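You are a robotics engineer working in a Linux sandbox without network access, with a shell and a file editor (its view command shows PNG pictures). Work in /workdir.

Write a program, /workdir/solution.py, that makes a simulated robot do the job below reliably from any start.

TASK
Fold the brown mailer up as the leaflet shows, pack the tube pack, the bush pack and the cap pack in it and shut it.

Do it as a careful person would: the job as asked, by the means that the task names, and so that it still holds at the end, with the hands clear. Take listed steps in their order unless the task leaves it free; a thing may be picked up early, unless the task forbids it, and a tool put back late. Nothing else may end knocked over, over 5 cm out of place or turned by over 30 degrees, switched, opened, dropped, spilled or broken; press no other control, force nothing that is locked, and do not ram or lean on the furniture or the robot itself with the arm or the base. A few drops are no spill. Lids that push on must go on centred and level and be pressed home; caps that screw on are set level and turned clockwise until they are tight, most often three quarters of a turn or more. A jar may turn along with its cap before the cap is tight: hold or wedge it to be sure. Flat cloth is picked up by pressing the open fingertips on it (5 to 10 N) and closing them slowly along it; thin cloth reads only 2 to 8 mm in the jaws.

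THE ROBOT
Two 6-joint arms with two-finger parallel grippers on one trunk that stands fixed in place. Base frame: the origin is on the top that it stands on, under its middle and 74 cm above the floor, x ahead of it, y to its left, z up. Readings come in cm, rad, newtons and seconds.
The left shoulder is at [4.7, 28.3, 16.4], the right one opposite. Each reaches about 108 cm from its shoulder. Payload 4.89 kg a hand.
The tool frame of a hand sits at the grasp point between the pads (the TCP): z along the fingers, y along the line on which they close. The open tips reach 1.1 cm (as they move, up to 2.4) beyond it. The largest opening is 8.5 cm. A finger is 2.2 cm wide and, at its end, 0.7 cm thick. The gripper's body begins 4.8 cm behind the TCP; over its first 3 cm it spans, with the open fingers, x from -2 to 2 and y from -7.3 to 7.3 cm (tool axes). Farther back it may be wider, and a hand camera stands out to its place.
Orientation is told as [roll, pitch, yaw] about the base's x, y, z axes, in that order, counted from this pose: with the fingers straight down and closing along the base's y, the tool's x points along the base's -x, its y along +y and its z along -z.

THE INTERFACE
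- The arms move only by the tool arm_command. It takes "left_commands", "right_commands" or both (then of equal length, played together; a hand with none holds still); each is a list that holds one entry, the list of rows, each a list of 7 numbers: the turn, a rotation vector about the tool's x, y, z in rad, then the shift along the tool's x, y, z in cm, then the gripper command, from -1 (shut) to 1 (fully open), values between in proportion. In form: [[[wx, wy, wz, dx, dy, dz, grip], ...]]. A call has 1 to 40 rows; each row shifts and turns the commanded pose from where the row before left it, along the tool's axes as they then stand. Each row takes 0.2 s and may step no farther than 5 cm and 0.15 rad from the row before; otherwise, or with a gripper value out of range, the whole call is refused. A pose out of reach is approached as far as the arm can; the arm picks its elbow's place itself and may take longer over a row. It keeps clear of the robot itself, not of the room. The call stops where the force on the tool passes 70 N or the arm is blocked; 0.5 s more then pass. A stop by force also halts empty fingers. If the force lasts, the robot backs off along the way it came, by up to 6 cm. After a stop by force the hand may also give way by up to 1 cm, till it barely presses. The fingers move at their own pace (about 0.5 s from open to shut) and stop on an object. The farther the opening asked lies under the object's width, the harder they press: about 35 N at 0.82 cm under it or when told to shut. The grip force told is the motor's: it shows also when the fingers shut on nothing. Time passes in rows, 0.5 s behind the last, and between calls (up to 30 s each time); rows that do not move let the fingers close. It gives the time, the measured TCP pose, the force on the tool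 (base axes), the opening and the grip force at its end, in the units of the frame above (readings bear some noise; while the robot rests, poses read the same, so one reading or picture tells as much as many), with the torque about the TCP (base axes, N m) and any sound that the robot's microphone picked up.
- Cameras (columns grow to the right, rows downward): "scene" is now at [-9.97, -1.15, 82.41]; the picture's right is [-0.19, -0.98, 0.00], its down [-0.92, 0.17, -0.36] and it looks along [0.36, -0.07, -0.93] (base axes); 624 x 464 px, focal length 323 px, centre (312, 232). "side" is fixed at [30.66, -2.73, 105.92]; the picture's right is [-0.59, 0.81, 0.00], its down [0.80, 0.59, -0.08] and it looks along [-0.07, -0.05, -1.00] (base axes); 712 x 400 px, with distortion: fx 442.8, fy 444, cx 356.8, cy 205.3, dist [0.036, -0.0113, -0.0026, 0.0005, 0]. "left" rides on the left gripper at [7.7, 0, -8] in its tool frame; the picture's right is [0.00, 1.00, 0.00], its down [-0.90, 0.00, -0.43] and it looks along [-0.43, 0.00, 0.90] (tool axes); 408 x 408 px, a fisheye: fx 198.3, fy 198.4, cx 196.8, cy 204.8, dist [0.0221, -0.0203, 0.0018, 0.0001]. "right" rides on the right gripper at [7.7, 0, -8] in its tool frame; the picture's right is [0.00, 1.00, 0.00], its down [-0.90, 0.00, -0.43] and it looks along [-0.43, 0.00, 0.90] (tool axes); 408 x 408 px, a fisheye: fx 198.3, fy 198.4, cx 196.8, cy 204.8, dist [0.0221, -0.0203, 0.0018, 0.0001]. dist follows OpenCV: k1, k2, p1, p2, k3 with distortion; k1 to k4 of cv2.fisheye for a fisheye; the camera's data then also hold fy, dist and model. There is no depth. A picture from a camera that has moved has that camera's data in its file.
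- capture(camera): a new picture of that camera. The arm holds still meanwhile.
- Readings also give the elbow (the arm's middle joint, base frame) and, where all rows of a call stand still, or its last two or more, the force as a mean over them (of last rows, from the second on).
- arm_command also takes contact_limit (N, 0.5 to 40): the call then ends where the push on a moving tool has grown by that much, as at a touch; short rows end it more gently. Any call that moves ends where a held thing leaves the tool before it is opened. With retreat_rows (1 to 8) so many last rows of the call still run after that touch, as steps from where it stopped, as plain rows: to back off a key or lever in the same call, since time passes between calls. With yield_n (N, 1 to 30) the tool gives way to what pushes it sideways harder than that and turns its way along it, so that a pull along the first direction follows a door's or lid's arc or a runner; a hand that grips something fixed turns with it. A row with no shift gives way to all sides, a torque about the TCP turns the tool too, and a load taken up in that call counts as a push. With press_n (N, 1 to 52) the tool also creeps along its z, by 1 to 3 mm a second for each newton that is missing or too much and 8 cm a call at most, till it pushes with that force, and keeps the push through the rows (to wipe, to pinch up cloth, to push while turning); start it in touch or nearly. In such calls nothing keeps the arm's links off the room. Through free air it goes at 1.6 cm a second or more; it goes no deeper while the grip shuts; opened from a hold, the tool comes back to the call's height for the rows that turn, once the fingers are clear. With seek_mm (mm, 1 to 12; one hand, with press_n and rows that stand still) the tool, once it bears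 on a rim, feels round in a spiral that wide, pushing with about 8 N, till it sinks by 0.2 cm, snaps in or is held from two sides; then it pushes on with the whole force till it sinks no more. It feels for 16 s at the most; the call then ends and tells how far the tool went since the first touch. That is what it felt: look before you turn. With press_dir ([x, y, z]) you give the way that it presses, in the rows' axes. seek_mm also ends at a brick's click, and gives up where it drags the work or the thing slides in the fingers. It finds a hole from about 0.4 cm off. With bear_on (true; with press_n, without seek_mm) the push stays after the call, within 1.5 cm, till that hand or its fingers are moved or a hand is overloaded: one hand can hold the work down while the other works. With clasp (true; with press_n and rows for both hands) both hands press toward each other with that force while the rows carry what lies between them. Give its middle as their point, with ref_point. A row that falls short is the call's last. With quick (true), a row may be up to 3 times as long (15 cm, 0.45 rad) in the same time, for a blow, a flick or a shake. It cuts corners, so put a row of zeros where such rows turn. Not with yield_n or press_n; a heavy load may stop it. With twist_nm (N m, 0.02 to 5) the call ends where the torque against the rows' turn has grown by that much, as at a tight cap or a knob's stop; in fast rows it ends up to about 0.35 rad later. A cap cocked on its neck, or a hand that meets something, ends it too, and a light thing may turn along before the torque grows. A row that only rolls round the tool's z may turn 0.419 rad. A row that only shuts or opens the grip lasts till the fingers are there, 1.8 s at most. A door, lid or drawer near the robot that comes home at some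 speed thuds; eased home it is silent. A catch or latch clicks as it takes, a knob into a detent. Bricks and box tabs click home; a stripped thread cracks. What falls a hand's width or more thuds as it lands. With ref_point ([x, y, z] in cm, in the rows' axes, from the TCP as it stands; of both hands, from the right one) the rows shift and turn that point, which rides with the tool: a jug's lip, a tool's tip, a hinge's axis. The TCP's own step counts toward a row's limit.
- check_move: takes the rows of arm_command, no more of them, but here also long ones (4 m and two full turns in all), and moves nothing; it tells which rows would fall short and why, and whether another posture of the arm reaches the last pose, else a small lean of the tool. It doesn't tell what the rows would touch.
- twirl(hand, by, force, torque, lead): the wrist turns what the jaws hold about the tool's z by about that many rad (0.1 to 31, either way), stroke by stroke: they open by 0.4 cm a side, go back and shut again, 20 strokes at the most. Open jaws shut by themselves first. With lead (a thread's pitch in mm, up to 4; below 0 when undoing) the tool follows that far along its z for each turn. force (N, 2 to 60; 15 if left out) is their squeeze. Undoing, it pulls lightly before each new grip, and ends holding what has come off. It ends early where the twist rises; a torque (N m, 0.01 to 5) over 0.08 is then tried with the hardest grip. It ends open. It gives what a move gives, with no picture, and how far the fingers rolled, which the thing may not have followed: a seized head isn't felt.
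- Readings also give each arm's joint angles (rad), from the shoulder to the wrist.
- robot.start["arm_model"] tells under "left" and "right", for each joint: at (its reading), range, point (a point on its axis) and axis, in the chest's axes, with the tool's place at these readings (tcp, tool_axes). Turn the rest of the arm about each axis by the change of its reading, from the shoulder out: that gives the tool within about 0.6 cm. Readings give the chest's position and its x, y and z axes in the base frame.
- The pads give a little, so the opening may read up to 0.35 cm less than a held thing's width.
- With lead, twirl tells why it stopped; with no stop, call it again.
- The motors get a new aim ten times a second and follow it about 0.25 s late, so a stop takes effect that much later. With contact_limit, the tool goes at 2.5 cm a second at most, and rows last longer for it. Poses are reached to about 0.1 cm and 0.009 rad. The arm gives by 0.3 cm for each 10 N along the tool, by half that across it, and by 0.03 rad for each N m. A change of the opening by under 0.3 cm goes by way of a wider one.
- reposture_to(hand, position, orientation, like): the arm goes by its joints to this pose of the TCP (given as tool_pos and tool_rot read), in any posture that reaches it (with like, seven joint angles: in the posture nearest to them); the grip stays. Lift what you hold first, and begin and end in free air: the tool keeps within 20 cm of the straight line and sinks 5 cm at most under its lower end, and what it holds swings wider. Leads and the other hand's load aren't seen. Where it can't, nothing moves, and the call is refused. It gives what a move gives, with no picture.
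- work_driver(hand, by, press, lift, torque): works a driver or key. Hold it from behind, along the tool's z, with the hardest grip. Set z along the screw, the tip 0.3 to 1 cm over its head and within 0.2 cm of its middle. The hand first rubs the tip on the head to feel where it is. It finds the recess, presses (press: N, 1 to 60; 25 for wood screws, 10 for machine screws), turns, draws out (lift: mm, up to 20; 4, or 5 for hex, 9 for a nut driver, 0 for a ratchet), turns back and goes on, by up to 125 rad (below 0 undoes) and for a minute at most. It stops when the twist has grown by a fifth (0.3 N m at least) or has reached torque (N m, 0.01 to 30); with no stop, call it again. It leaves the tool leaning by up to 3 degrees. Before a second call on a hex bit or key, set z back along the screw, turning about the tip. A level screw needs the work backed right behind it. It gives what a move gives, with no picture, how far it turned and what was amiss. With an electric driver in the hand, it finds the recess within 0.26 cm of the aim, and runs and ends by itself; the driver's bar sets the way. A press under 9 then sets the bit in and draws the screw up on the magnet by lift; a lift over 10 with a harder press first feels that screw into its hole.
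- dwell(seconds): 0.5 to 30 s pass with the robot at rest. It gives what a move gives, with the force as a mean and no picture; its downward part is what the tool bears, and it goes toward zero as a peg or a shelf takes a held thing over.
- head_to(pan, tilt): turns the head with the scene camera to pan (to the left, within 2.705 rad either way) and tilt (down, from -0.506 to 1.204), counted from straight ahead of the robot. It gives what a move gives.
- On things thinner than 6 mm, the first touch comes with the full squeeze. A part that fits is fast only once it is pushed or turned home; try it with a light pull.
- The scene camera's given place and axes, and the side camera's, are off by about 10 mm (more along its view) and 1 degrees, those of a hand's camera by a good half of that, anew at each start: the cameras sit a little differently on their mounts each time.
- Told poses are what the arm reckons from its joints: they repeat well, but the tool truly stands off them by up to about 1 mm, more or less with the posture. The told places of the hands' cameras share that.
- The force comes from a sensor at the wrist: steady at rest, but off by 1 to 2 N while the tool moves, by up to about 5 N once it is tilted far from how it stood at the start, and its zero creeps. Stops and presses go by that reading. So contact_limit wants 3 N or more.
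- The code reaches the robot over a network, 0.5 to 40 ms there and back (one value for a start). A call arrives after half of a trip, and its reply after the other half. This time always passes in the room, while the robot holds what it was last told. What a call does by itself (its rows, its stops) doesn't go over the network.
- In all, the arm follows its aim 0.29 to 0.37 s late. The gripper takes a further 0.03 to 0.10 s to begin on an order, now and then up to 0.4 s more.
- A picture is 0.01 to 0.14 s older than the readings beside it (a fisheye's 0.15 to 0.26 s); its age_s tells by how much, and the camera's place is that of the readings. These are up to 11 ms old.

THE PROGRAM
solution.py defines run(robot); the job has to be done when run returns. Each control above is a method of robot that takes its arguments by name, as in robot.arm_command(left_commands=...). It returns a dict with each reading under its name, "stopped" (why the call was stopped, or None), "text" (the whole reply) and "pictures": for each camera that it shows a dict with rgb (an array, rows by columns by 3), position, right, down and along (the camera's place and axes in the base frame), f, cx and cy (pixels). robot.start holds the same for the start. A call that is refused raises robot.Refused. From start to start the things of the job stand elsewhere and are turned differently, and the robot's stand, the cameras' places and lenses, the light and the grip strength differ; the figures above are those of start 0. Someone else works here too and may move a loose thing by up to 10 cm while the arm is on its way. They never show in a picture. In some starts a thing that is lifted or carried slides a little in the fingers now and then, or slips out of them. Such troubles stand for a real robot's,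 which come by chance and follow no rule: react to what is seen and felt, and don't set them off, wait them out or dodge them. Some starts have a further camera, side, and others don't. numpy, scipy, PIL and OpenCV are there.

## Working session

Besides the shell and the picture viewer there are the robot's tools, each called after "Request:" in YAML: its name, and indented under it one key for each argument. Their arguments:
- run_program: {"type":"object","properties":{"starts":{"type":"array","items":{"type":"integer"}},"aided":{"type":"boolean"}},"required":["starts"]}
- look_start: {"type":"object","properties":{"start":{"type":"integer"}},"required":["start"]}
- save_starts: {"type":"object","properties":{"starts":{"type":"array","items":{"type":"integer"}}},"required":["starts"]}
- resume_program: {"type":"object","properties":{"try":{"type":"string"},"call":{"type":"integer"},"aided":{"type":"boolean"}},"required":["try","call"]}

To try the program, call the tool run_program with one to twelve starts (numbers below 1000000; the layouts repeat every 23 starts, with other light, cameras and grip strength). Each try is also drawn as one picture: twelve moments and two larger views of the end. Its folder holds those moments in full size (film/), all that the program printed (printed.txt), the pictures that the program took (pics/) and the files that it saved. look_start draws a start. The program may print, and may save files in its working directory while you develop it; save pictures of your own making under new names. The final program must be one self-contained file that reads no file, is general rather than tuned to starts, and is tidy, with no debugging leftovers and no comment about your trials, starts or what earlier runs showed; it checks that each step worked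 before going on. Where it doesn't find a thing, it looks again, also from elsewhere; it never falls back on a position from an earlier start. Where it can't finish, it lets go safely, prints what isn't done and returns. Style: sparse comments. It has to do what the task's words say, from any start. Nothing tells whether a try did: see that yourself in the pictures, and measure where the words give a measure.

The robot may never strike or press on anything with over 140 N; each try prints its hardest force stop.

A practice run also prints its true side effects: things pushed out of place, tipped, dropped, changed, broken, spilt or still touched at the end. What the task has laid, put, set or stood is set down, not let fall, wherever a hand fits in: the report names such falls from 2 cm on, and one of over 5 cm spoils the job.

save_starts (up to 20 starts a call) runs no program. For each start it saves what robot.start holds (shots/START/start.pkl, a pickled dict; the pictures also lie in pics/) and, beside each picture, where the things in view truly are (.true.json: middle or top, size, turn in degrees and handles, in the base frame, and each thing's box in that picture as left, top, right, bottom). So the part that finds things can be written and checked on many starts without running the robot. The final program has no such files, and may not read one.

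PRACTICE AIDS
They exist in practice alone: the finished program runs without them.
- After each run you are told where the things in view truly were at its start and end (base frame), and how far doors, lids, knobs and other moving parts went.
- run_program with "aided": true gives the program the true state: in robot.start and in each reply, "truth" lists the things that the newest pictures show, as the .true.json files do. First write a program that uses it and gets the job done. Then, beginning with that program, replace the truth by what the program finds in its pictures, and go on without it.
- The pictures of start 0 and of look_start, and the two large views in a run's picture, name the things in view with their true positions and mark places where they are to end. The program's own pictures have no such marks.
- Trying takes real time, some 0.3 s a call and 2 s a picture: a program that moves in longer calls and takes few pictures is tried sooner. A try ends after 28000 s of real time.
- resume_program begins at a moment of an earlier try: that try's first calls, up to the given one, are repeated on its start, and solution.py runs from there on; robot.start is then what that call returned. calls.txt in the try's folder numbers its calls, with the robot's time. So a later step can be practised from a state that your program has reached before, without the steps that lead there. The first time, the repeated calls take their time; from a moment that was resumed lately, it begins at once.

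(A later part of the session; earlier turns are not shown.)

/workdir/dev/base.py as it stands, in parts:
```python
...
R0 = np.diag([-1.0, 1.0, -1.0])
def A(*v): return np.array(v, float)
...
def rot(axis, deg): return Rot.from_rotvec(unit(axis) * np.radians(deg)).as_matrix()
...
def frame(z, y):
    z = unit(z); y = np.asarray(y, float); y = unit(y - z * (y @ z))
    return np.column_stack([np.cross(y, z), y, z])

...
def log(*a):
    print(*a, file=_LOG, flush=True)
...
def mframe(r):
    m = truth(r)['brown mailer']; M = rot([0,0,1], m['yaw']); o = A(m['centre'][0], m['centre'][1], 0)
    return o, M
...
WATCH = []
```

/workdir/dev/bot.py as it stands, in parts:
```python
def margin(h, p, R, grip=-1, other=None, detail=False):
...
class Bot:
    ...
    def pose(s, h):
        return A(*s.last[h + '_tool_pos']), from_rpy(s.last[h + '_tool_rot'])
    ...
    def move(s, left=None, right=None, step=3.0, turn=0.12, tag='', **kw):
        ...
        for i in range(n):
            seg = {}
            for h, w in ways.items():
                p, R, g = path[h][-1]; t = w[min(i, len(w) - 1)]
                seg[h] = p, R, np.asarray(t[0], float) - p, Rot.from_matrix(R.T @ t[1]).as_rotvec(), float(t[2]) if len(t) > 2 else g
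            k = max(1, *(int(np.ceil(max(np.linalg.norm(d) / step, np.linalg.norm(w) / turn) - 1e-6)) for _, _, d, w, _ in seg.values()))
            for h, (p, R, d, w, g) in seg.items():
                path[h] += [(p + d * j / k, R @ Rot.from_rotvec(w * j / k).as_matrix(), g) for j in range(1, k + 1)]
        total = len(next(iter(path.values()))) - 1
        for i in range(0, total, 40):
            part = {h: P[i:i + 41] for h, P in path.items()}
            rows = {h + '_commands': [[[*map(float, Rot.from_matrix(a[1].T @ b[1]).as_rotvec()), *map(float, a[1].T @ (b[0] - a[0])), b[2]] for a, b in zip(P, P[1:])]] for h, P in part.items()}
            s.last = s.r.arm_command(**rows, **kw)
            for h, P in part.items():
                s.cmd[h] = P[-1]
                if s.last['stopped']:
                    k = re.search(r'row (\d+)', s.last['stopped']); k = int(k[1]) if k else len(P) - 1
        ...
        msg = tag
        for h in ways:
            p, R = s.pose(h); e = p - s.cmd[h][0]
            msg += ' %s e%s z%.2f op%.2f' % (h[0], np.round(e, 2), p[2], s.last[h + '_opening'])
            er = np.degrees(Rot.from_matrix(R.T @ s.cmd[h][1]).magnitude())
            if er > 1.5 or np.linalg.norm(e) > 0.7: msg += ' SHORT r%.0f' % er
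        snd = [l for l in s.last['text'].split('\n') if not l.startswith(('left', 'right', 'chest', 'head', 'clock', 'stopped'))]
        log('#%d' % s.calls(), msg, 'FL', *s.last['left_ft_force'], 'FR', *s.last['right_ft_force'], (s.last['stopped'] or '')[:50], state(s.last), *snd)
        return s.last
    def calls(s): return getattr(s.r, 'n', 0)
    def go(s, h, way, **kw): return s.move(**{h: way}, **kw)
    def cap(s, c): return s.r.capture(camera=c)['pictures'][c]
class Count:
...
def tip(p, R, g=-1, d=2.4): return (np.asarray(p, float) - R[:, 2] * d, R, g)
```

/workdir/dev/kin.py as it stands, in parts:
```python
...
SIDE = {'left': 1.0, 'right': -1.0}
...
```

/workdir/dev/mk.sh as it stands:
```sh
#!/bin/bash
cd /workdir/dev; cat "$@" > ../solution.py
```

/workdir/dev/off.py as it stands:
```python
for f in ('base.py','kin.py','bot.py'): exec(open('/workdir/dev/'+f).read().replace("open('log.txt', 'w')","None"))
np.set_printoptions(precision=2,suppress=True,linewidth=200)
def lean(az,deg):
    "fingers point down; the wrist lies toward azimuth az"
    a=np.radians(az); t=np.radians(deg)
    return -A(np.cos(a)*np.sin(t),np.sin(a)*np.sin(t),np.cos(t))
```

```bash
cd /workdir/dev && cat >> bot.py <<'EOF'
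def lean(az, deg):
    a = np.radians(az); t = np.radians(deg)
    return -A(np.cos(a) * np.sin(t), np.sin(a) * np.sin(t), np.cos(t))
def home(b):
    b.move(**{h: [(A(*b.cmd[h][0][:2], 40), R0), (A(38, s * 28, 30), R0)] for h, s in SIDE.items()}, step=5)
EOF
cat > e1.py <<'EOF'
def run(robot):
    b = Bot(Count(robot)); WATCH[:] = ['FW']
    o, M = mframe(robot.start)
    W = lambda *p: o + M @ A(*p)
    home(b)
    RL = frame(lean(75,35),[0,1,0])
    RR = M @ frame([0,0,-1],[0,1,0])
    RR = frame([0,0,-1],-M[:,1])
    log(margin('left',*tip(W(6,2,0),RL),detail=True), margin('right',*tip(W(-5,-13,0),RR),other=tip(W(6,2,0),RL),detail=True))
    b.move([tip(W(6,2,10),RL),tip(W(6,2,1.5),RL)],[tip(W(-5,-13.6,8),RR),tip(W(-5,-13.6,0.6),RR)])
    b.go('left', [tip(W(6,2,-0.5),RL)], contact_limit=5, step=0.2)
    b.go('left', [tip(W(6,2,0.3),RL)])
    b.go('left', [b.cmd['left']]*3)
    for z in (0.2,0.1,0,-0.1,-0.2,0.0):
        b.go('right', [tip(W(-5,-13.6,z),RR)]*3, tag='z%.1f'%z)
    for v in (-13.2,-13.0,-12.8,-12.6):
        b.go('right', [tip(W(-5,v,0),RR)]*3, tag='v%.1f'%v)
    for a in (3,6,10,15,20,30):
        t=np.radians(a); L=6.0
        b.go('right', [tip(W(-5,-5.9-0.6-L*np.cos(t),L*np.sin(t)), RR)], step=0.3, tag='a%d'%a)
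    b.cap('right')
    for v in (-11,-9,-7.5,-6.6):
        b.go('right', [tip(W(-5,v,3), RR)], step=0.5, tag='v%.1f'%v)
    b.cap('right')
    b.go('right', [tip(W(-5,-14,3), RR)], step=1)
    b.cap('right')
    b.go('right', [b.cmd['right']]*20)
EOF
./mk.sh base.py kin.py bot.py e1.py
cat > last.sh <<'EOF'
#!/bin/bash
cd /workdir; D=$(ls -d runs/* | tail -1); echo $D; cat $D/log.txt; cat $D/printed.txt | tail -15
EOF
chmod +x last.sh
```

```text
(no output)
```

Request:
run_program:
  starts: [22]
  aided: true

```text
start 22: the program ran to its end; ended at 41 s after 30 calls; force stops 0; side effects: mailer is still touched; picture: runs/009_start22/film.png
truly, at the start (base frame, cm): brown mailer middle [24.3, 2.3, 0.2], turned 98.0 degrees; tube pack middle [22.5, -30.3, 0.9], turned 122.0 degrees; brown mailer inside top [23.9, 2.2, 0.3], turned 98.0 degrees; bush pack middle [19.7, 36.3, 0.9], turned 66.0 degrees; cap pack middle [32.7, 33.8, 0.9], turned -84.0 degrees; brown mailer left front ear middle [35.0, -8.9, 0.2], turned to -0.0 degrees (shut 90.0, open 0.0); brown mailer front wall middle [33.3, 3.6, 0.2], turned to 0.0 degrees (shut 90.0, open 0.0); brown mailer left outer wall middle [26.2, -11.2, 0.2], turned to -0.0 degrees (shut 90.0, open 0.0)
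truly, at the end (base frame, cm): brown mailer middle [24.0, 2.3, 0.2], turned 97.0 degrees; tube pack middle [22.5, -30.3, 0.9], turned 122.0 degrees; brown mailer inside top [23.6, 2.2, 0.3], turned 97.0 degrees; bush pack middle [19.7, 36.3, 0.9], turned 66.0 degrees; cap pack middle [32.7, 33.8, 0.9], turned -84.0 degrees; brown mailer right outer wall middle [22.4, 15.8, 0.2], turned to 0.0 degrees (shut 90.0, open 0.0); brown mailer front wall middle [33.1, 3.3, 0.2], turned to 0.5 degrees (shut 90.0, open 0.0); brown mailer right back ear middle [13.6, 13.7, 0.2], turned to 0.0 degrees (shut 90.0, open 0.0); brown mailer right wall top middle [22.0, 19.3, 0.2], turned to -0.0 degrees (shut 90.0, open 0.0); brown mailer back wall middle [14.9, 1.2, 0.2], turned to 0.0 degrees (shut 90.0, open 0.0); brown mailer left front ear middle [34.5, -9.2, 0.2], turned to -0.0 degrees (shut 90.0, open 0.0); brown mailer right front ear middle [31.5, 15.9, 0.2], turned to 0.0 degrees (shut 90.0, open 0.0); brown mailer right inner wall middle [21.6, 22.8, 0.2], turned to -0.0 degrees (shut 90.0, open 0.0); brown mailer right lid wing middle [4.6, 11.7, 0.2], turned to 0.0 degrees (shut 90.0, open 0.0); brown mailer left outer wall middle [25.6, -11.2, 0.2], turned to 0.0 degrees (shut 90.0, open 0.0); brown mailer lid middle [6.0, 0.1, 0.2], turned to -0.0 degrees (shut 90.0, open 0.0)
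truly, parts that move: brown mailer left front ear turns from 90 (shut) to 0 (open) degrees: -0 at the start, -0 to -0 on the way, -0 at the end; brown mailer front wall turns from 90 (shut) to 0 (open) degrees: 0 at the start, 0 to 4.9 on the way, 0.5 at the end; brown mailer left outer wall turns from 90 (shut) to 0 (open) degrees: -0 at the start, -0 to -0 on the way, 0 at the end; brown mailer right front ear turns from 90 (shut) to 0 (open) degrees: -0 at the start, -0 to -0 on the way, 0 at the end; brown mailer left inner wall turns from 90 (shut) to 0 (open) degrees: 0 at the start, 0 to 0 on the way, 0 at the end; brown mailer left wall top turns from 90 (shut) to 0 (open) degrees: 0 at the start, 0 to 0 on the way, -0 at the end; brown mailer right inner wall turns from 90 (shut) to 0 (open) degrees: 0 at the start, 0 to 0 on the way, -0 at the end; brown mailer right wall top turns from 90 (shut) to 0 (open) degrees: 0 at the start, 0 to 0 on the way, -0 at the end
```

```bash
/workdir/dev/last.sh
```

```text
runs/009_start22
#1  l e[-0.03 -0.07  0.02] z30.02 op8.51 r e[-0.05 -0.04 -0.08] z29.92 op8.51 FL -0.1 0.1 0.0 FR -0.1 1.1 0.3  [24.3, 2.3, 0.2] y98.0 t0  ?
{'lim': 1.0, 'sing': 13.2, 'wrist': -0.6, 'hand': 7.1, 'fore': 13.7, 'post': 12.2, 'table': 4.2} {'lim': 15.1, 'sing': 25.4, 'wrist': 20.1, 'hand': 35.0, 'fore': 10.3, 'post': 19.4, 'table': 6.9, 'other': 9.8}
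#2  l e[ 0.05 -0.11  0.  ] z3.47 op0.00 r e[-0.04  0.02 -0.03] z2.97 op0.00 FL 1.4 -0.4 -0.2 FR 0.3 0.5 -0.2  [24.3, 2.3, 0.2] y98.0 t0  ?
#3  l e[ 0.08 -0.09  0.  ] z2.66 op0.00 FL 1.6 0.1 2.2 FR 0.5 1.0 0.5 stopped in row 7 (left hand): the force on the too [24.3, 2.3, 0.2] y98.0 t0  ?
#4  l e[ 0.06 -0.09  0.25] z2.52 op0.00 FL -0.5 1.2 10.7 FR 0.6 1.1 0.1  [24.3, 2.3, 0.2] y98.0 t0  ?
#5  l e[ 0.06 -0.09  0.25] z2.52 op0.00 FL -0.4 1.1 10.8 FR 0.2 0.8 0.1  [24.3, 2.3, 0.2] y98.0 t0  ?
#6 z0.2 r e[-0.06  0.05 -0.01] z2.59 op0.00 FL -0.5 1.1 10.6 FR -0.3 0.2 -0.1  [24.3, 2.3, 0.2] y98.0 t0  ?
#7 z0.1 r e[-0.04  0.04 -0.01] z2.49 op0.00 FL -0.4 1.1 10.7 FR 0.1 0.1 -0.3  [24.3, 2.3, 0.2] y98.0 t0  ?
#8 z0.0 r e[-0.05  0.05  0.01] z2.41 op0.00 FL -0.2 1.2 10.6 FR -0.1 -0.2 0.6  [24.3, 2.3, 0.2] y98.0 t0  ?
#9 z-0.1 r e[-0.05  0.05  0.1 ] z2.40 op0.00 FL -0.2 1.1 10.7 FR -0.5 -0.3 2.6  [24.3, 2.3, 0.2] y98.0 t0  ?
#10 z-0.2 r e[-0.05  0.05  0.2 ] z2.40 op0.00 FL -0.3 1.4 10.5 FR -1.1 -1.0 5.5  [24.3, 2.3, 0.2] y98.0 t0  ?
#11 z0.0 r e[-0.05  0.05  0.01] z2.41 op0.00 FL 0.0 1.0 10.7 FR 0.1 -0.1 0.3  [24.3, 2.3, 0.2] y98.0 t0  ?
#12 v-13.2 r e[-0.08  0.    0.02] z2.42 op0.00 FL -0.2 1.0 10.4 FR -0.2 0.6 0.0  [24.3, 2.3, 0.2] y98.0 t0  ?
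#13 v-13.0 r e[-0.03  0.02  0.  ] z2.40 op0.00 FL 0.1 0.9 10.6 FR 2.9 0.5 0.2  [24.3, 2.3, 0.2] y98.0 t0  ?
#14 v-12.8 r e[0.09 0.04 0.03] z2.43 op0.00 FL -0.5 1.4 10.6 FR 5.5 -0.7 -0.2  [24.3, 2.3, 0.2] y98.0 t0  ?
#15 v-12.6 r e[ 0.07 -0.02  0.07] z2.47 op0.00 FL -1.7 2.2 10.9 FR 7.4 -1.5 0.3  [24.1, 2.3, 0.2] y97.0 t0  ?
#16 a3 r e[ 0.1  -0.04  0.04] z2.75 op0.00 FL -2.0 2.2 11.2 FR 6.3 -2.1 -0.9  [24.0, 2.3, 0.2] y97.0 t0 FW=2 ?
#17 a6 r e[0.09 0.02 0.01] z3.04 op0.00 FL -2.2 2.2 11.1 FR 6.6 -2.0 -1.5  [24.0, 2.3, 0.2] y97.0 t0 FW=5 ?
#18 a10 r e[-0.09  0.   -0.02] z3.42 op0.00 FL -2.0 2.2 11.1 FR 0.0 -0.2 -0.3  [24.0, 2.3, 0.2] y97.0 t0  ?
#19 a15 r e[-0.07  0.03 -0.02] z3.93 op0.00 FL -1.7 2.4 11.0 FR 0.2 0.5 -0.5  [24.0, 2.3, 0.2] y97.0 t0  ?
#20 a20 r e[-0.04  0.03  0.01] z4.46 op0.00 FL -1.8 2.2 10.8 FR 0.1 0.7 0.2  [24.0, 2.3, 0.2] y97.0 t0  ?
#21 a30 r e[-0.12 -0.01  0.  ] z5.40 op0.00 FL -1.6 1.9 10.9 FR 0.8 0.5 -0.1  [24.0, 2.3, 0.2] y97.0 t0  ?
#23 v-11.0 r e[-0.05 -0.01 -0.01] z5.39 op0.00 FL -1.5 2.0 11.0 FR 0.4 0.2 0.0  [24.0, 2.3, 0.2] y97.0 t0  ?
#24 v-9.0 r e[-0.05  0.04  0.08] z5.48 op0.00 FL -1.5 1.9 10.9 FR 0.5 1.0 0.1  [24.0, 2.3, 0.2] y97.0 t0  ?
#25 v-7.5 r e[-0.06  0.03 -0.01] z5.39 op0.00 FL -1.4 1.4 10.9 FR 0.3 -0.1 -0.1  [24.0, 2.3, 0.2] y97.0 t0  ?
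#26 v-6.6 r e[-0.08  0.05  0.01] z5.41 op0.00 FL -1.4 1.7 10.5 FR -0.3 0.4 0.7  [24.0, 2.3, 0.2] y97.0 t0  ?
#28  r e[-0.1  -0.01  0.04] z5.44 op0.00 FL -1.6 1.6 10.7 FR 0.0 -0.1 -0.2  [24.0, 2.3, 0.2] y97.0 t0  ?
#30  r e[-0.11  0.    0.06] z5.46 op0.00 FL -1.2 1.3 10.6 FR -0.3 0.4 -0.6  [24.0, 2.3, 0.2] y97.0 t0  ?
```

```bash
cd /workdir/dev && cat > e1.py <<'EOF'
def run(robot):
    b = Bot(Count(robot)); WATCH[:] = ['FW']
    o, M = mframe(robot.start)
    W = lambda *p: o + M @ A(*p)
    home(b)
    RL = frame(M @ lean(0,25),-M[:,1])
    RR = frame([0,0,-1],-M[:,1])
    H = lambda z: tip(W(1,0,z),RL,1,1.1)
    log(margin('left',*H(0),detail=True), margin('right',*tip(W(-5,-13,0),RR),other=H(0),detail=True))
    b.move([H(10),H(1.5)],[tip(W(-5,-13.6,8),RR),tip(W(-5,-13.6,0.6),RR)])
    b.go('left', [H(-0.5)], contact_limit=5, step=0.2)
    b.go('left', [H(0.1)]*3)
    b.go('right', [tip(W(-5,-13.6,0),RR),tip(W(-5,-13.05,0),RR)], step=0.3)
    way=[tip(W(-5,-13.05,0),RR)]*4
    for a in np.arange(2,61,2):
        t=np.radians(a); L=6.5
        way.append(tip(W(-5,-5.9-0.65-L*np.cos(t)-0.1*np.sin(t),0.15+L*np.sin(t)-0.15*np.cos(t)), RR))
    b.go('right', way, press_n=6, press_dir=list(RR.T @ M[:,1]))
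    b.cap('right')
    b.go('right', [b.cmd['right']]*2)
    b.go('right', [b.cmd['right']]*2)
    b.go('right', [tip(W(-5,-15,5), RR)], step=1)
    b.cap('right')
    b.go('right', [b.cmd['right']]*20)
EOF
./mk.sh base.py kin.py bot.py e1.py
```

```text
(no output)
```

Request:
run_program:
  starts: [22]
  aided: true

```text
start 22: the program ran to its end; ended at 27 s after 12 calls; force stops 0; side effects: mailer is still touched; picture: runs/010_start22/film.png
truly, at the start (base frame, cm): brown mailer middle [24.3, 2.3, 0.2], turned 98.0 degrees; tube pack middle [22.5, -30.3, 0.9], turned 122.0 degrees; brown mailer inside top [23.9, 2.2, 0.3], turned 98.0 degrees; bush pack middle [19.7, 36.3, 0.9], turned 66.0 degrees; cap pack middle [32.7, 33.8, 0.9], turned -84.0 degrees; brown mailer left front ear middle [35.0, -8.9, 0.2], turned to -0.0 degrees (shut 90.0, open 0.0); brown mailer front wall middle [33.3, 3.6, 0.2], turned to 0.0 degrees (shut 90.0, open 0.0); brown mailer left outer wall middle [26.2, -11.2, 0.2], turned to -0.0 degrees (shut 90.0, open 0.0)
truly, at the end (base frame, cm): brown mailer middle [24.3, 2.3, 0.2], turned 98.0 degrees; tube pack middle [22.5, -30.3, 0.9], turned 122.0 degrees; brown mailer inside top [23.9, 2.2, 0.3], turned 98.0 degrees; bush pack middle [19.7, 36.3, 0.9], turned 66.0 degrees; cap pack middle [32.7, 33.8, 0.9], turned -84.0 degrees; brown mailer front wall middle [33.3, 3.6, 0.2], turned to 0.0 degrees (shut 90.0, open 0.0); brown mailer back wall middle [15.2, 1.0, 0.2], turned to 0.0 degrees (shut 90.0, open 0.0); brown mailer left front ear middle [35.0, -9.0, 0.2], turned to 0.0 degrees (shut 90.0, open 0.0); brown mailer right outer wall middle [22.4, 15.8, 0.2], turned to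 0.0 degrees (shut 90.0, open 0.0); brown mailer right front ear middle [31.5, 16.0, 0.2], turned to 0.0 degrees (shut 90.0, open 0.0); brown mailer right back ear middle [13.6, 13.5, 0.2], turned to 0.0 degrees (shut 90.0, open 0.0); brown mailer left outer wall middle [26.2, -11.2, 0.2], turned to 0.0 degrees (shut 90.0, open 0.0); brown mailer right wall top middle [21.9, 19.3, 0.2], turned to -0.0 degrees (shut 90.0, open 0.0); brown mailer left back ear middle [17.1, -11.5, 0.2], turned to 0.0 degrees (shut 90.0, open 0.0); brown mailer left wall top middle [26.7, -14.7, 0.2], turned to -0.0 degrees (shut 90.0, open 0.0); brown mailer lid middle [6.3, -0.2, 0.2], turned to -0.0 degrees (shut 90.0, open 0.0)
truly, parts that move: brown mailer left front ear turns from 90 (shut) to 0 (open) degrees: -0 at the start, -0 to -0 on the way, 0 at the end; brown mailer front wall turns from 90 (shut) to 0 (open) degrees: 0 at the start, 0 to 0 on the way, 0 at the end; brown mailer left outer wall turns from 90 (shut) to 0 (open) degrees: -0 at the start, -0 to -0 on the way, 0 at the end; brown mailer right front ear turns from 90 (shut) to 0 (open) degrees: -0 at the start, -0 to -0 on the way, 0 at the end; brown mailer left inner wall turns from 90 (shut) to 0 (open) degrees: 0 at the start, 0 to 0 on the way, 0 at the end; brown mailer left wall top turns from 90 (shut) to 0 (open) degrees: 0 at the start, 0 to 0 on the way, -0 at the end; brown mailer right inner wall turns from 90 (shut) to 0 (open) degrees: 0 at the start, 0 to 0 on the way, 0 at the end; brown mailer right wall top turns from 90 (shut) to 0 (open) degrees: 0 at the start, 0 to 0 on the way, -0 at the end
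```

```bash
/workdir/dev/last.sh
```

```text
runs/010_start22
#1  l e[-0.04 -0.04 -0.01] z29.99 op8.51 r e[-0.07  0.01 -0.05] z29.95 op8.51 FL 0.2 0.2 -0.1 FR -0.2 0.7 0.2  [24.3, 2.3, 0.2] y98.0 t0  ?
{'lim': 3.9, 'sing': 19.1, 'wrist': 4.7, 'hand': 18.8, 'fore': 10.1, 'post': 9.2, 'table': 4.1} {'lim': 15.1, 'sing': 25.4, 'wrist': 20.1, 'hand': 35.0, 'fore': 10.3, 'post': 19.4, 'table': 6.9, 'other': 5.8}
#2  l e[ 0.01 -0.03  0.  ] z2.50 op8.51 r e[ 0.02  0.03 -0.09] z2.91 op0.00 FL 1.0 0.1 0.5 FR -0.2 0.2 -0.3  [24.3, 2.3, 0.2] y98.0 t0  ?
#3  l e[ 0.07 -0.01  0.  ] z1.78 op8.51 FL 1.1 0.5 1.3 FR 0.6 0.5 0.2 stopped in row 6 (left hand): the force on the too [24.3, 2.3, 0.2] y98.0 t0  ?
#4  l e[ 0.06 -0.02  0.59] z1.69 op8.58 FL -1.7 1.4 20.4 FR 0.1 0.8 -0.3  [24.3, 2.3, 0.2] y98.0 t0  ?
#5  r e[0.03 0.02 0.  ] z2.40 op0.00 FL -1.6 1.8 20.2 FR 1.5 0.7 1.8  [24.3, 2.3, 0.2] y98.0 t0  ?
#6  r e[-3.5  -0.44 -0.04] z8.06 op0.00 SHORT r0 FL -1.2 2.2 20.3 FR 0.5 0.7 -0.2  [24.3, 2.3, 0.2] y98.0 t0  ?
#8  r e[-3.48 -0.44 -0.04] z8.06 op0.00 SHORT r0 FL -1.4 1.7 20.1 FR 0.6 0.6 -0.4  [24.3, 2.3, 0.2] y98.0 t0  ?
#9  r e[-3.48 -0.44 -0.04] z8.06 op0.00 SHORT r0 FL -1.3 1.8 20.0 FR 0.7 0.5 -0.2  [24.3, 2.3, 0.2] y98.0 t0  ?
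#10  r e[-3.51 -0.48 -0.09] z7.31 op0.00 SHORT r0 FL -1.3 1.9 20.0 FR -0.2 0.6 0.0  [24.3, 2.3, 0.2] y98.0 t0  ?
#12  r e[-3.51 -0.48 -0.09] z7.31 op0.00 SHORT r0 FL -1.0 2.1 19.9 FR 0.0 0.8 -0.3  [24.3, 2.3, 0.2] y98.0 t0  ?
```

```bash
cd /workdir/dev && cat > e1.py <<'EOF'
def run(robot):
    b = Bot(Count(robot)); WATCH[:] = ['FW']
    o, M = mframe(robot.start)
    W = lambda *p: o + M @ A(*p)
    home(b)
    RL = frame(M @ lean(0,25),-M[:,1])
    RR = frame([0,0,-1],-M[:,1])
    H = lambda z: tip(W(0,0,z),RL,1,1.1)
    b.move([H(10),H(1.5)],[tip(W(-4,-13.6,8),RR),tip(W(-4,-13.6,0.6),RR)])
    b.go('left', [H(0.1)]*2)
    b.go('right', [tip(W(-4,-13.6,0),RR),tip(W(-4,-12.75,0),RR)], step=0.3)
    def P(a):
        t=np.radians(a); L=6.5-0.3-0.012*a
        return tip(W(-4,-5.9-0.65-L*np.cos(t)-0.1*np.sin(t),0.15+L*np.sin(t)-0.15*np.cos(t)), RR)
    for a in range(0,70,5):
        b.go('right', [P(a+2.5),P(a+5),P(a+5),P(a+5)], tag='a%d'%(a+5))
    b.cap('right')
    b.go('right', [tip(W(-4,-15,6), RR)], step=1)
    b.cap('right')
    b.go('right', [b.cmd['right']]*20)
EOF
./mk.sh base.py kin.py bot.py e1.py
```

```text
(no output)
```

Request:
run_program:
  starts: [22]
  aided: true

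```text
start 22: the program ran to its end; ended at 36 s after 22 calls; force stops 0; side effects: mailer is still touched; picture: runs/011_start22/film.png
truly, at the start (base frame, cm): brown mailer middle [24.3, 2.3, 0.2], turned 98.0 degrees; tube pack middle [22.5, -30.3, 0.9], turned 122.0 degrees; brown mailer inside top [23.9, 2.2, 0.3], turned 98.0 degrees; bush pack middle [19.7, 36.3, 0.9], turned 66.0 degrees; cap pack middle [32.7, 33.8, 0.9], turned -84.0 degrees; brown mailer left front ear middle [35.0, -8.9, 0.2], turned to -0.0 degrees (shut 90.0, open 0.0); brown mailer front wall middle [33.3, 3.6, 0.2], turned to 0.0 degrees (shut 90.0, open 0.0); brown mailer left outer wall middle [26.2, -11.2, 0.2], turned to -0.0 degrees (shut 90.0, open 0.0)
truly, at the end (base frame, cm): brown mailer middle [24.2, 2.3, 0.2], turned 98.0 degrees; tube pack middle [22.5, -30.3, 0.9], turned 122.0 degrees; brown mailer inside top [23.8, 2.2, 0.3], turned 98.0 degrees; bush pack middle [19.7, 36.3, 0.9], turned 66.0 degrees; cap pack middle [32.7, 33.8, 0.9], turned -84.0 degrees; brown mailer front wall middle [32.8, 3.4, 1.8], turned to 31.3 degrees (shut 90.0, open 0.0); brown mailer back wall middle [15.1, 1.0, 0.2], turned to 0.0 degrees (shut 90.0, open 0.0); brown mailer left front ear middle [34.4, -9.1, 1.8], turned to -0.0 degrees (shut 90.0, open 0.0); brown mailer right outer wall middle [22.4, 15.7, 0.2], turned to 0.0 degrees (shut 90.0, open 0.0); brown mailer left outer wall middle [26.0, -11.2, 0.2], turned to 0.1 degrees (shut 90.0, open 0.0); brown mailer right front ear middle [31.0, 15.9, 1.8], turned to 0.0 degrees (shut 90.0, open 0.0); brown mailer right back ear middle [13.6, 13.6, 0.2], turned to 0.0 degrees (shut 90.0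, open 0.0); brown mailer left back ear middle [16.9, -11.5, 0.2], turned to 0.0 degrees (shut 90.0, open 0.0); brown mailer right wall top middle [21.9, 19.3, 0.2], turned to -0.0 degrees (shut 90.0, open 0.0); brown mailer left wall top middle [26.5, -14.8, 0.2], turned to -0.0 degrees (shut 90.0, open 0.0); brown mailer lid middle [6.2, -0.2, 0.2], turned to -0.0 degrees (shut 90.0, open 0.0)
truly, parts that move: brown mailer left front ear turns from 90 (shut) to 0 (open) degrees: -0 at the start, -0 to -0 on the way, -0 at the end; brown mailer front wall turns from 90 (shut) to 0 (open) degrees: 0 at the start, 0 to 64.3 on the way, 31.3 at the end; brown mailer left outer wall turns from 90 (shut) to 0 (open) degrees: -0 at the start, -0 to 0.1 on the way, 0.1 at the end; brown mailer right front ear turns from 90 (shut) to 0 (open) degrees: -0 at the start, -0 to -0 on the way, 0 at the end; brown mailer left inner wall turns from 90 (shut) to 0 (open) degrees: 0 at the start, 0 to 0 on the way, 0 at the end; brown mailer left wall top turns from 90 (shut) to 0 (open) degrees: 0 at the start, 0 to 0 on the way, -0 at the end; brown mailer right inner wall turns from 90 (shut) to 0 (open) degrees: 0 at the start, 0 to 0 on the way, 0 at the end; brown mailer right wall top turns from 90 (shut) to 0 (open) degrees: 0 at the start, 0 to 0 on the way, -0 at the end
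```

```bash
/workdir/dev/last.sh
```

```text
runs/011_start22
#1  l e[-0.03 -0.07  0.02] z30.02 op8.51 r e[-0.05 -0.04 -0.08] z29.92 op8.51 FL -0.1 0.1 0.0 FR -0.1 1.1 0.3  [24.3, 2.3, 0.2] y98.0 t0  ?
#2  l e[ 0.    0.03 -0.04] z2.46 op8.51 r e[ 0.02  0.04 -0.03] z2.97 op0.00 FL 0.6 0.2 0.9 FR -0.3 0.4 -0.2  [24.3, 2.3, 0.2] y98.0 t0  ?
#3  l e[0.04 0.03 0.61] z1.71 op8.58 FL -1.0 2.6 21.0 FR -0.1 0.5 0.0  [24.3, 2.3, 0.2] y98.0 t0  ?
#4  r e[0.21 0.03 0.03] z2.43 op0.00 FL -0.8 3.0 21.3 FR 5.4 3.4 1.6  [24.3, 2.3, 0.2] y98.0 t0  ?
#5 a5 r e[ 0.22  0.05 -0.06] z2.88 op0.00 FL -0.8 2.9 21.4 FR 5.8 1.2 -0.9  [24.3, 2.3, 0.2] y98.0 t0 FW=4 ?
#6 a10 r e[ 0.24 -0.01 -0.09] z3.37 op0.00 FL -1.1 2.5 21.2 FR 6.0 0.6 -2.2  [24.3, 2.3, 0.2] y98.0 t0 FW=8 ?
#7 a15 r e[ 0.27 -0.01 -0.04] z3.92 op0.00 FL -1.4 2.4 21.2 FR 8.5 1.0 -2.0  [24.2, 2.3, 0.2] y98.0 t0 FW=14 ?
#8 a20 r e[ 0.3  -0.04 -0.09] z4.36 op0.00 FL -1.9 1.9 21.2 FR 9.5 1.1 -1.9  [24.2, 2.3, 0.2] y98.0 t0 FW=18 ?
#9 a25 r e[ 0.38 -0.04 -0.08] z4.83 op0.00 FL -2.0 2.1 20.8 FR 10.2 0.9 -0.5  [24.2, 2.3, 0.2] y98.0 t0 FW=22 ?
#10 a30 r e[ 0.37 -0.05  0.08] z5.42 op0.00 FL -2.2 1.7 21.0 FR 11.7 0.1 0.5  [24.2, 2.3, 0.2] y98.0 t0 FW=28 ?
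#11 a35 r e[ 0.41 -0.03  0.07] z5.81 op0.00 FL -2.3 1.8 21.1 FR 12.4 0.4 2.1  [24.2, 2.3, 0.2] y98.0 t0 FW=32 ?
#12 a40 r e[ 0.4  -0.05  0.23] z6.34 op0.00 FL -2.1 2.0 21.0 FR 12.2 -0.4 3.1  [24.2, 2.3, 0.2] y98.0 t0 FW=38 ?
#13 a45 r e[ 0.46 -0.01  0.24] z6.69 op0.00 FL -2.1 1.7 20.9 FR 12.9 -1.0 5.0  [24.2, 2.3, 0.2] y98.0 t0 FW=42 ?
#14 a50 r e[ 0.48 -0.01  0.31] z7.05 op0.00 FL -2.5 1.7 21.1 FR 12.4 -0.6 6.6  [24.2, 2.3, 0.2] y98.0 t0 FW=46 ?
#15 a55 r e[0.46 0.01 0.41] z7.41 op0.00 FL -2.5 1.9 20.9 FR 12.7 -1.4 8.6  [24.2, 2.3, 0.2] y98.0 t0 FW=51 ?
#16 a60 r e[0.54 0.01 0.45] z7.67 op0.00 SHORT r1 FL -2.6 1.8 21.0 FR 12.7 -2.2 11.3  [24.2, 2.3, 0.2] y98.0 t0 FW=55 ?
#17 a65 r e[ 0.53 -0.    0.56] z7.96 op0.00 SHORT r1 FL -2.6 2.1 20.7 FR 12.3 -0.6 12.7  [24.2, 2.3, 0.2] y98.0 t0 FW=60 ?
#18 a70 r e[0.55 0.02 0.63] z8.17 op0.00 SHORT r1 FL -2.9 1.9 20.6 FR 12.6 -2.6 15.5  [24.2, 2.3, 0.2] y98.0 t0 FW=64 ?
#20  r e[-0.02  0.01 -0.08] z8.32 op0.00 FL -3.0 2.2 20.6 FR -0.3 -0.4 -0.9  [24.2, 2.3, 0.2] y98.0 t0 FW=31 ?
#22  r e[-0.03  0.01 -0.08] z8.32 op0.00 FL -2.6 1.9 20.6 FR -0.4 0.5 -0.5  [24.2, 2.3, 0.2] y98.0 t0 FW=31 ?
```

```bash
cd /workdir/dev && cat > e1.py <<'EOF'
def run(robot):
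    b = Bot(Count(robot)); WATCH[:] = ['FW']
    o, M = mframe(robot.start)
    W = lambda *p: o + M @ A(*p)
    home(b)
    RL = frame(M @ lean(10,25),-M[:,1])
    RR = frame([0,0,-1],-M[:,1])
    H = lambda z: tip(W(6,4,z),RL,0,1.9)
    b.move([H(10),H(1.5)],[tip(W(-4,-13.6,8),RR),tip(W(-4,-13.6,0.6),RR)])
    b.go('left', [H(-0.2)]*2)
    b.go('right', [tip(W(-4,-13.6,0),RR),tip(W(-4,-12.75,0),RR)], step=0.3)
    def P(a):
        t=np.radians(a); L=6.5-0.3-0.008*a
        return tip(W(-4,-5.9-0.65-L*np.cos(t)-0.1*np.sin(t),0.15+L*np.sin(t)-0.15*np.cos(t)), RR)
    b.go('right', [P(a) for a in np.arange(2.5,46,2.5)])
    b.go('right', [tip(W(-4,-14,4), RR),tip(W(-4,-14,0.5), RR)], step=1, tag='rel')
    def Q(a, L=5.0):
        t=np.radians(a); d=A(0,-np.cos(t),np.sin(t)); n=A(0,-np.sin(t),-np.cos(t))
        c=A(-4,-5.9,0.15)+d*L+n*0.15
        if a<90: return tip(W(-4,-5.9-0.65-6.5*np.cos(t)-0.15*np.sin(t),max(0.5,6.5*np.sin(t)-2)), RR)
        return tip(W(*(c+A(0,-0.65,0))), RR)
    cur=10
    for a,hold in ((60,0),(90,0),(90,0),(90,15),(110,0),(130,0),(130,15),(150,0),(170,0),(170,15)):
        b.go('right', [Q(x) for x in np.arange(cur,a+1,10)]+[Q(a)]*2, tag='to %d'%a)
        if hold: b.r.dwell(seconds=hold); b.go('right',[Q(a)]*3, tag='held')
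        cur=max(10,a-80)
        b.go('right', [Q(x) for x in np.arange(a,cur-1,-10)]+[Q(cur)]*2, tag='rel')
    b.r.dwell(seconds=30); b.go('right',[Q(cur)]*3, tag='later')
EOF
./mk.sh base.py kin.py bot.py e1.py
```

```text
(no output)
```

Request:
run_program:
  starts: [22]
  aided: true

```text
start 22: the program ran to its end; ended at 155 s after 34 calls; force stops 0; side effects: none; picture: runs/012_start22/film.png
truly, at the start (base frame, cm): brown mailer middle [24.3, 2.3, 0.2], turned 98.0 degrees; tube pack middle [22.5, -30.3, 0.9], turned 122.0 degrees; brown mailer inside top [23.9, 2.2, 0.3], turned 98.0 degrees; bush pack middle [19.7, 36.3, 0.9], turned 66.0 degrees; cap pack middle [32.7, 33.8, 0.9], turned -84.0 degrees; brown mailer left front ear middle [35.0, -8.9, 0.2], turned to -0.0 degrees (shut 90.0, open 0.0); brown mailer front wall middle [33.3, 3.6, 0.2], turned to 0.0 degrees (shut 90.0, open 0.0); brown mailer left outer wall middle [26.2, -11.2, 0.2], turned to -0.0 degrees (shut 90.0, open 0.0)
truly, at the end (base frame, cm): brown mailer middle [24.0, 2.3, 0.2], turned 98.0 degrees; tube pack middle [22.5, -30.3, 0.9], turned 122.0 degrees; brown mailer inside top [23.6, 2.2, 0.3], turned 98.0 degrees; bush pack middle [19.7, 36.3, 0.9], turned 66.0 degrees; cap pack middle [32.7, 33.8, 0.9], turned -84.0 degrees; brown mailer front wall middle [33.0, 3.5, 0.2], turned to -0.0 degrees (shut 90.0, open 0.0); brown mailer right back ear middle [13.3, 13.5, 0.2], turned to 0.0 degrees (shut 90.0, open 0.0); brown mailer right outer wall middle [22.1, 15.7, 0.2], turned to -0.0 degrees (shut 90.0, open 0.0); brown mailer back wall middle [14.9, 1.0, 0.2], turned to 0.0 degrees (shut 90.0, open 0.0); brown mailer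 left front ear middle [34.6, -9.0, 0.2], turned to 0.0 degrees (shut 90.0, open 0.0); brown mailer right wall top middle [21.6, 19.3, 0.2], turned to 0.0 degrees (shut 90.0, open 0.0); brown mailer left outer wall middle [25.8, -11.2, 0.2], turned to -0.0 degrees (shut 90.0, open 0.0); brown mailer right front ear middle [31.2, 16.0, 0.2], turned to 0.0 degrees (shut 90.0, open 0.0); brown mailer right inner wall middle [21.2, 22.8, 0.2], turned to 0.0 degrees (shut 90.0, open 0.0); brown mailer right lid wing middle [4.4, 11.3, 0.2], turned to 0.0 degrees (shut 90.0, open 0.0); brown mailer left wall top middle [26.3, -14.8, 0.2], turned to 0.0 degrees (shut 90.0, open 0.0)
truly, parts that move: brown mailer left front ear turns from 90 (shut) to 0 (open) degrees: -0 at the start, -0 to -0 on the way, 0 at the end; brown mailer front wall turns from 90 (shut) to 0 (open) degrees: 0 at the start, 0 to 0 on the way, -0 at the end; brown mailer left outer wall turns from 90 (shut) to 0 (open) degrees: -0 at the start, -0 to -0 on the way, -0 at the end; brown mailer right front ear turns from 90 (shut) to 0 (open) degrees: -0 at the start, -0 to -0 on the way, 0 at the end; brown mailer left inner wall turns from 90 (shut) to 0 (open) degrees: 0 at the start, 0 to 0 on the way, 0 at the end; brown mailer left wall top turns from 90 (shut) to 0 (open) degrees: 0 at the start, 0 to 0 on the way, 0 at the end; brown mailer right inner wall turns from 90 (shut) to 0 (open) degrees: 0 at the start, 0 to 0 on the way, 0 at the end; brown mailer right wall top turns from 90 (shut) to 0 (open) degrees: 0 at the start, 0 to 0 on the way, 0 at the end
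```

```bash
/workdir/dev/last.sh
```

```text
runs/012_start22
#1  l e[-0.03 -0.07  0.02] z30.02 op8.51 r e[-0.05 -0.04 -0.08] z29.92 op8.51 FL -0.1 0.1 0.0 FR -0.1 1.1 0.3  [24.3, 2.3, 0.2] y98.0 t0  ?
#2  l e[-0.01 -0.02  2.2 ] z5.42 op4.29 SHORT r0 r e[ 0.01 -0.01 -0.08] z2.92 op0.00 FL 0.6 0.1 0.4 FR 0.1 0.3 -0.1  [24.3, 2.3, 0.2] y98.0 t0  ?
#3  l e[-0.01  0.    3.92] z5.44 op4.29 SHORT r0 FL 0.5 -0.2 0.5 FR 0.0 0.2 -0.1  [24.3, 2.3, 0.2] y98.0 t0  ?
#4  r e[0.09 0.01 0.02] z2.42 op0.00 FL 0.7 0.2 0.7 FR 2.6 0.8 2.9  [24.1, 2.3, 0.2] y98.0 t0  ?
#5  r e[ 0.01  0.   -0.07] z6.50 op0.00 FL 0.8 0.5 0.1 FR 0.2 0.6 -0.1  [24.0, 2.3, 0.2] y98.0 t0  ?
#6 rel r e[ 0.02  0.01 -0.06] z2.84 op0.00 FL 1.0 0.5 0.2 FR 0.4 0.3 -0.3  [24.0, 2.3, 0.2] y98.0 t0  ?
#7 to 60 r e[-0.01 -0.   -0.03] z6.00 op0.00 FL 1.3 0.5 0.0 FR 0.3 0.4 0.0  [24.0, 2.3, 0.2] y98.0 t0  ?
#8 rel r e[ 0.04  0.02 -0.07] z2.83 op0.00 FL 1.1 0.2 0.1 FR 0.2 0.7 0.3  [24.0, 2.3, 0.2] y98.0 t0  ?
#9 to 90 r e[-0.   -0.01 -0.04] z7.51 op0.00 FL 1.1 0.4 -0.1 FR 0.7 0.4 -0.1  [24.0, 2.3, 0.2] y98.0 t0  ?
#10 rel r e[-0.04 -0.01 -0.11] z2.79 op0.00 FL 1.1 0.7 -0.3 FR -0.7 -0.1 -0.2  [24.0, 2.3, 0.2] y98.0 t0  ?
#11 to 90 r e[-0.04 -0.01 -0.04] z7.51 op0.00 FL 0.8 0.9 0.0 FR 0.0 0.3 -0.4  [24.0, 2.3, 0.2] y98.0 t0  ?
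#12 rel r e[ 0.    0.   -0.05] z2.85 op0.00 FL 1.0 0.7 -0.2 FR -0.5 0.5 0.2  [24.0, 2.3, 0.2] y98.0 t0  ?
#13 to 90 r e[-0.02 -0.01 -0.08] z7.47 op0.00 FL 0.8 0.9 -0.3 FR 0.1 0.2 -0.2  [24.0, 2.3, 0.2] y98.0 t0  ?
#15 held r e[-0.01 -0.01 -0.08] z7.47 op0.00 FL 0.6 0.6 -0.3 FR 0.0 0.7 0.0  [24.0, 2.3, 0.2] y98.0 t0  ?
#16 rel r e[ 0.04 -0.03 -0.04] z2.86 op0.00 FL 0.3 0.5 -0.3 FR -0.3 -0.2 -0.3  [24.0, 2.3, 0.2] y98.0 t0  ?
#17 to 110 r e[-0.03  0.03 -0.07] z7.23 op0.00 FL 0.6 0.8 -0.3 FR 0.0 0.3 0.2  [24.0, 2.3, 0.2] y98.0 t0  ?
#18 rel r e[-0.    0.01 -0.13] z3.52 op0.00 FL 0.7 0.6 -0.3 FR -0.3 0.1 -0.3  [24.0, 2.3, 0.2] y98.0 t0  ?
#19 to 130 r e[ 0.03 -0.01 -0.06] z6.42 op0.00 FL 0.7 1.1 0.1 FR 0.1 0.4 -0.2  [24.0, 2.3, 0.2] y98.0 t0  ?
#20 rel r e[ 0.02 -0.01 -0.03] z5.35 op0.00 FL 0.9 0.7 -0.2 FR 0.3 0.4 -0.2  [24.0, 2.3, 0.2] y98.0 t0  ?
#21 to 130 r e[ 0.01 -0.02 -0.08] z6.40 op0.00 FL 0.7 0.7 -0.2 FR 0.0 0.5 -0.5  [24.0, 2.3, 0.2] y98.0 t0  ?
#23 held r e[ 0.01 -0.02 -0.07] z6.41 op0.00 FL 1.0 0.3 -0.2 FR 0.0 0.1 -0.1  [24.0, 2.3, 0.2] y98.0 t0  ?
#24 rel r e[ 0.01 -0.03 -0.12] z5.26 op0.00 FL 1.0 0.8 -0.1 FR -0.8 0.3 -0.2  [24.0, 2.3, 0.2] y98.0 t0  ?
#25 to 150 r e[ 0.   -0.03 -0.09] z5.09 op0.00 FL 1.1 0.6 -0.5 FR 0.3 0.2 0.0  [24.0, 2.3, 0.2] y98.0 t0  ?
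#26 rel r e[ 0.03  0.   -0.05] z6.46 op0.00 FL 0.8 0.7 -0.4 FR -0.4 0.4 -0.5  [24.0, 2.3, 0.2] y98.0 t0  ?
#27 to 170 r e[-0.02 -0.01 -0.08] z3.49 op0.00 FL 0.9 0.6 -0.1 FR -0.4 0.3 0.1  [24.0, 2.3, 0.2] y98.0 t0  ?
#28 rel r e[ 0.01  0.02 -0.1 ] z7.45 op0.00 FL 1.0 0.7 -0.3 FR -0.3 0.6 0.1  [24.0, 2.3, 0.2] y98.0 t0  ?
#29 to 170 r e[-0.05 -0.05 -0.06] z3.51 op0.00 FL 0.8 0.4 -0.4 FR 1.0 1.3 0.4  [24.0, 2.3, 0.2] y98.0 t0  ?
#31 held r e[-0.04 -0.05 -0.06] z3.51 op0.00 FL 0.6 0.8 -0.2 FR -0.1 0.9 -0.3  [24.0, 2.3, 0.2] y98.0 t0  ?
#32 rel r e[ 0.02 -0.03 -0.1 ] z7.45 op0.00 FL 0.7 0.8 -0.1 FR -0.7 0.1 0.0  [24.0, 2.3, 0.2] y98.0 t0  ?
#34 later r e[ 0.02 -0.02 -0.1 ] z7.45 op0.00 FL 0.7 0.5 -0.4 FR 0.0 0.3 0.1  [24.0, 2.3, 0.2] y98.0 t0  ?
```

```bash
cd /workdir/dev && python3 - <<'EOF'
s=open('bot.py').read()
s=s.replace("""        total = len(next""","""        for h, P in path.items():
            o = 'left' if h == 'right' else 'right'
            ms = [margin(h, *x, other=path[o][i] if o in path else s.cmd[o]) for i, x in enumerate(P)]
            i = int(np.argmin(ms))
            if ms[i] < -1: log('   margin', h, i, len(P), margin(h, *P[i], other=path[o][i] if o in path else s.cmd[o], detail=True))
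        total = len(next""")
s=s.replace("""        return s.last
    def calls""","""        if any(np.linalg.norm(s.pose(h)[0] - s.cmd[h][0]) > 1.5 for h in ways) and not kw.get('press_n'): raise RuntimeError('short')
        return s.last
    def calls""")
open('bot.py','w').write(s)
s=open('e1.py').read()
s=s.replace("lean(10,25)","lean(0,15)").replace("W(6,4,z),RL,0,1.9","W(3,2.2,z),RL,0.5,1.6").replace("H(-0.2)","H(-0.1)").replace("W(-4,","W(-6,").replace("A(-4,","A(-6,")
s=s.replace("((60,0),(90,0),(90,0),(90,15),(110,0),(130,0),(130,15),(150,0),(170,0),(170,15))","((90,0),(90,0),(90,8),(110,0),(130,0),(150,0),(170,0))").replace("seconds=30","seconds=10")
s=s.replace("    for a,hold in","    RR0=RR\n    for a,hold in")
open('e1.py','w').write(s)
EOF
python3 - <<'EOF'
exec(open('/workdir/dev/off.py').read())
o=A(24.3,2.3,0);M=rot([0,0,1],98);W = lambda *p: o + M @ A(*p)
RL = frame(M @ lean(0,15),-M[:,1]);RR = frame([0,0,-1],-M[:,1])
H=tip(W(3,2.2,0),RL,0.5,1.6)
print(margin('left',*H,detail=True),[margin('right',*tip(W(-6,v,2),RR),other=H) for v in (-13,-6,-1)])
EOF
./mk.sh base.py kin.py bot.py e1.py
```

```text
{'lim': 4.7, 'sing': 22.0, 'wrist': 6.1, 'hand': 17.2, 'fore': 9.0, 'post': 7.9, 'table': 5.8} [np.float64(8.626200969149721), np.float64(3.149687275690467), np.float64(-0.2730823987207325)]
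```

Request:
run_program:
  starts: [22]
  aided: true

```text
start 22: the program ran to its end; ended at 79 s after 24 calls; force stops 0; side effects: mailer is still touched; mailer back is still touched; picture: runs/013_start22/film.png
truly, at the start (base frame, cm): brown mailer middle [24.3, 2.3, 0.2], turned 98.0 degrees; tube pack middle [22.5, -30.3, 0.9], turned 122.0 degrees; brown mailer inside top [23.9, 2.2, 0.3], turned 98.0 degrees; bush pack middle [19.7, 36.3, 0.9], turned 66.0 degrees; cap pack middle [32.7, 33.8, 0.9], turned -84.0 degrees; brown mailer left front ear middle [35.0, -8.9, 0.2], turned to -0.0 degrees (shut 90.0, open 0.0); brown mailer front wall middle [33.3, 3.6, 0.2], turned to 0.0 degrees (shut 90.0, open 0.0); brown mailer left outer wall middle [26.2, -11.2, 0.2], turned to -0.0 degrees (shut 90.0, open 0.0)
truly, at the end (base frame, cm): brown mailer middle [24.2, 2.2, 0.2], turned 98.0 degrees; tube pack middle [22.5, -30.3, 0.9], turned 122.0 degrees; brown mailer inside top [23.8, 2.2, 0.3], turned 98.0 degrees; bush pack middle [19.7, 36.3, 0.9], turned 66.0 degrees; cap pack middle [32.7, 33.8, 0.9], turned -84.0 degrees; brown mailer back wall middle [15.2, 1.0, 0.2], turned to 0.0 degrees (shut 90.0, open 0.0); brown mailer front wall middle [33.3, 3.5, 0.2], turned to 0.0 degrees (shut 90.0, open 0.0); brown mailer left front ear middle [34.9, -9.1, 0.2], turned to -0.0 degrees (shut 90.0, open 0.0); brown mailer right outer wall middle [22.4, 15.7, 0.2], turned to 0.0 degrees (shut 90.0, open 0.0); brown mailer right back ear middle [13.6, 13.5, 0.2], turned to 0.0 degrees (shut 90.0, open 0.0); brown mailer left outer wall middle [26.1, -11.2, 0.2], turned to 0.0 degrees (shut 90.0, open 0.0); brown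 mailer right wall top middle [21.9, 19.3, 0.2], turned to -0.0 degrees (shut 90.0, open 0.0); brown mailer right front ear middle [31.5, 16.0, 0.2], turned to 0.0 degrees (shut 90.0, open 0.0); brown mailer left wall top middle [26.5, -14.8, 0.2], turned to -0.0 degrees (shut 90.0, open 0.0); brown mailer lid middle [6.3, -0.2, 0.2], turned to -0.0 degrees (shut 90.0, open 0.0); brown mailer left back ear middle [17.0, -11.5, 0.2], turned to 0.0 degrees (shut 90.0, open 0.0)
truly, parts that move: brown mailer left front ear turns from 90 (shut) to 0 (open) degrees: -0 at the start, -0 to -0 on the way, -0 at the end; brown mailer front wall turns from 90 (shut) to 0 (open) degrees: 0 at the start, 0 to 0 on the way, 0 at the end; brown mailer left outer wall turns from 90 (shut) to 0 (open) degrees: -0 at the start, -0 to -0 on the way, 0 at the end; brown mailer right front ear turns from 90 (shut) to 0 (open) degrees: -0 at the start, -0 to -0 on the way, 0 at the end; brown mailer left inner wall turns from 90 (shut) to 0 (open) degrees: 0 at the start, 0 to 0 on the way, -0 at the end; brown mailer left wall top turns from 90 (shut) to 0 (open) degrees: 0 at the start, 0 to 0 on the way, -0 at the end; brown mailer right inner wall turns from 90 (shut) to 0 (open) degrees: 0 at the start, 0 to 0 on the way, -0 at the end; brown mailer right wall top turns from 90 (shut) to 0 (open) degrees: 0 at the start, 0 to 0 on the way, -0 at the end
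```

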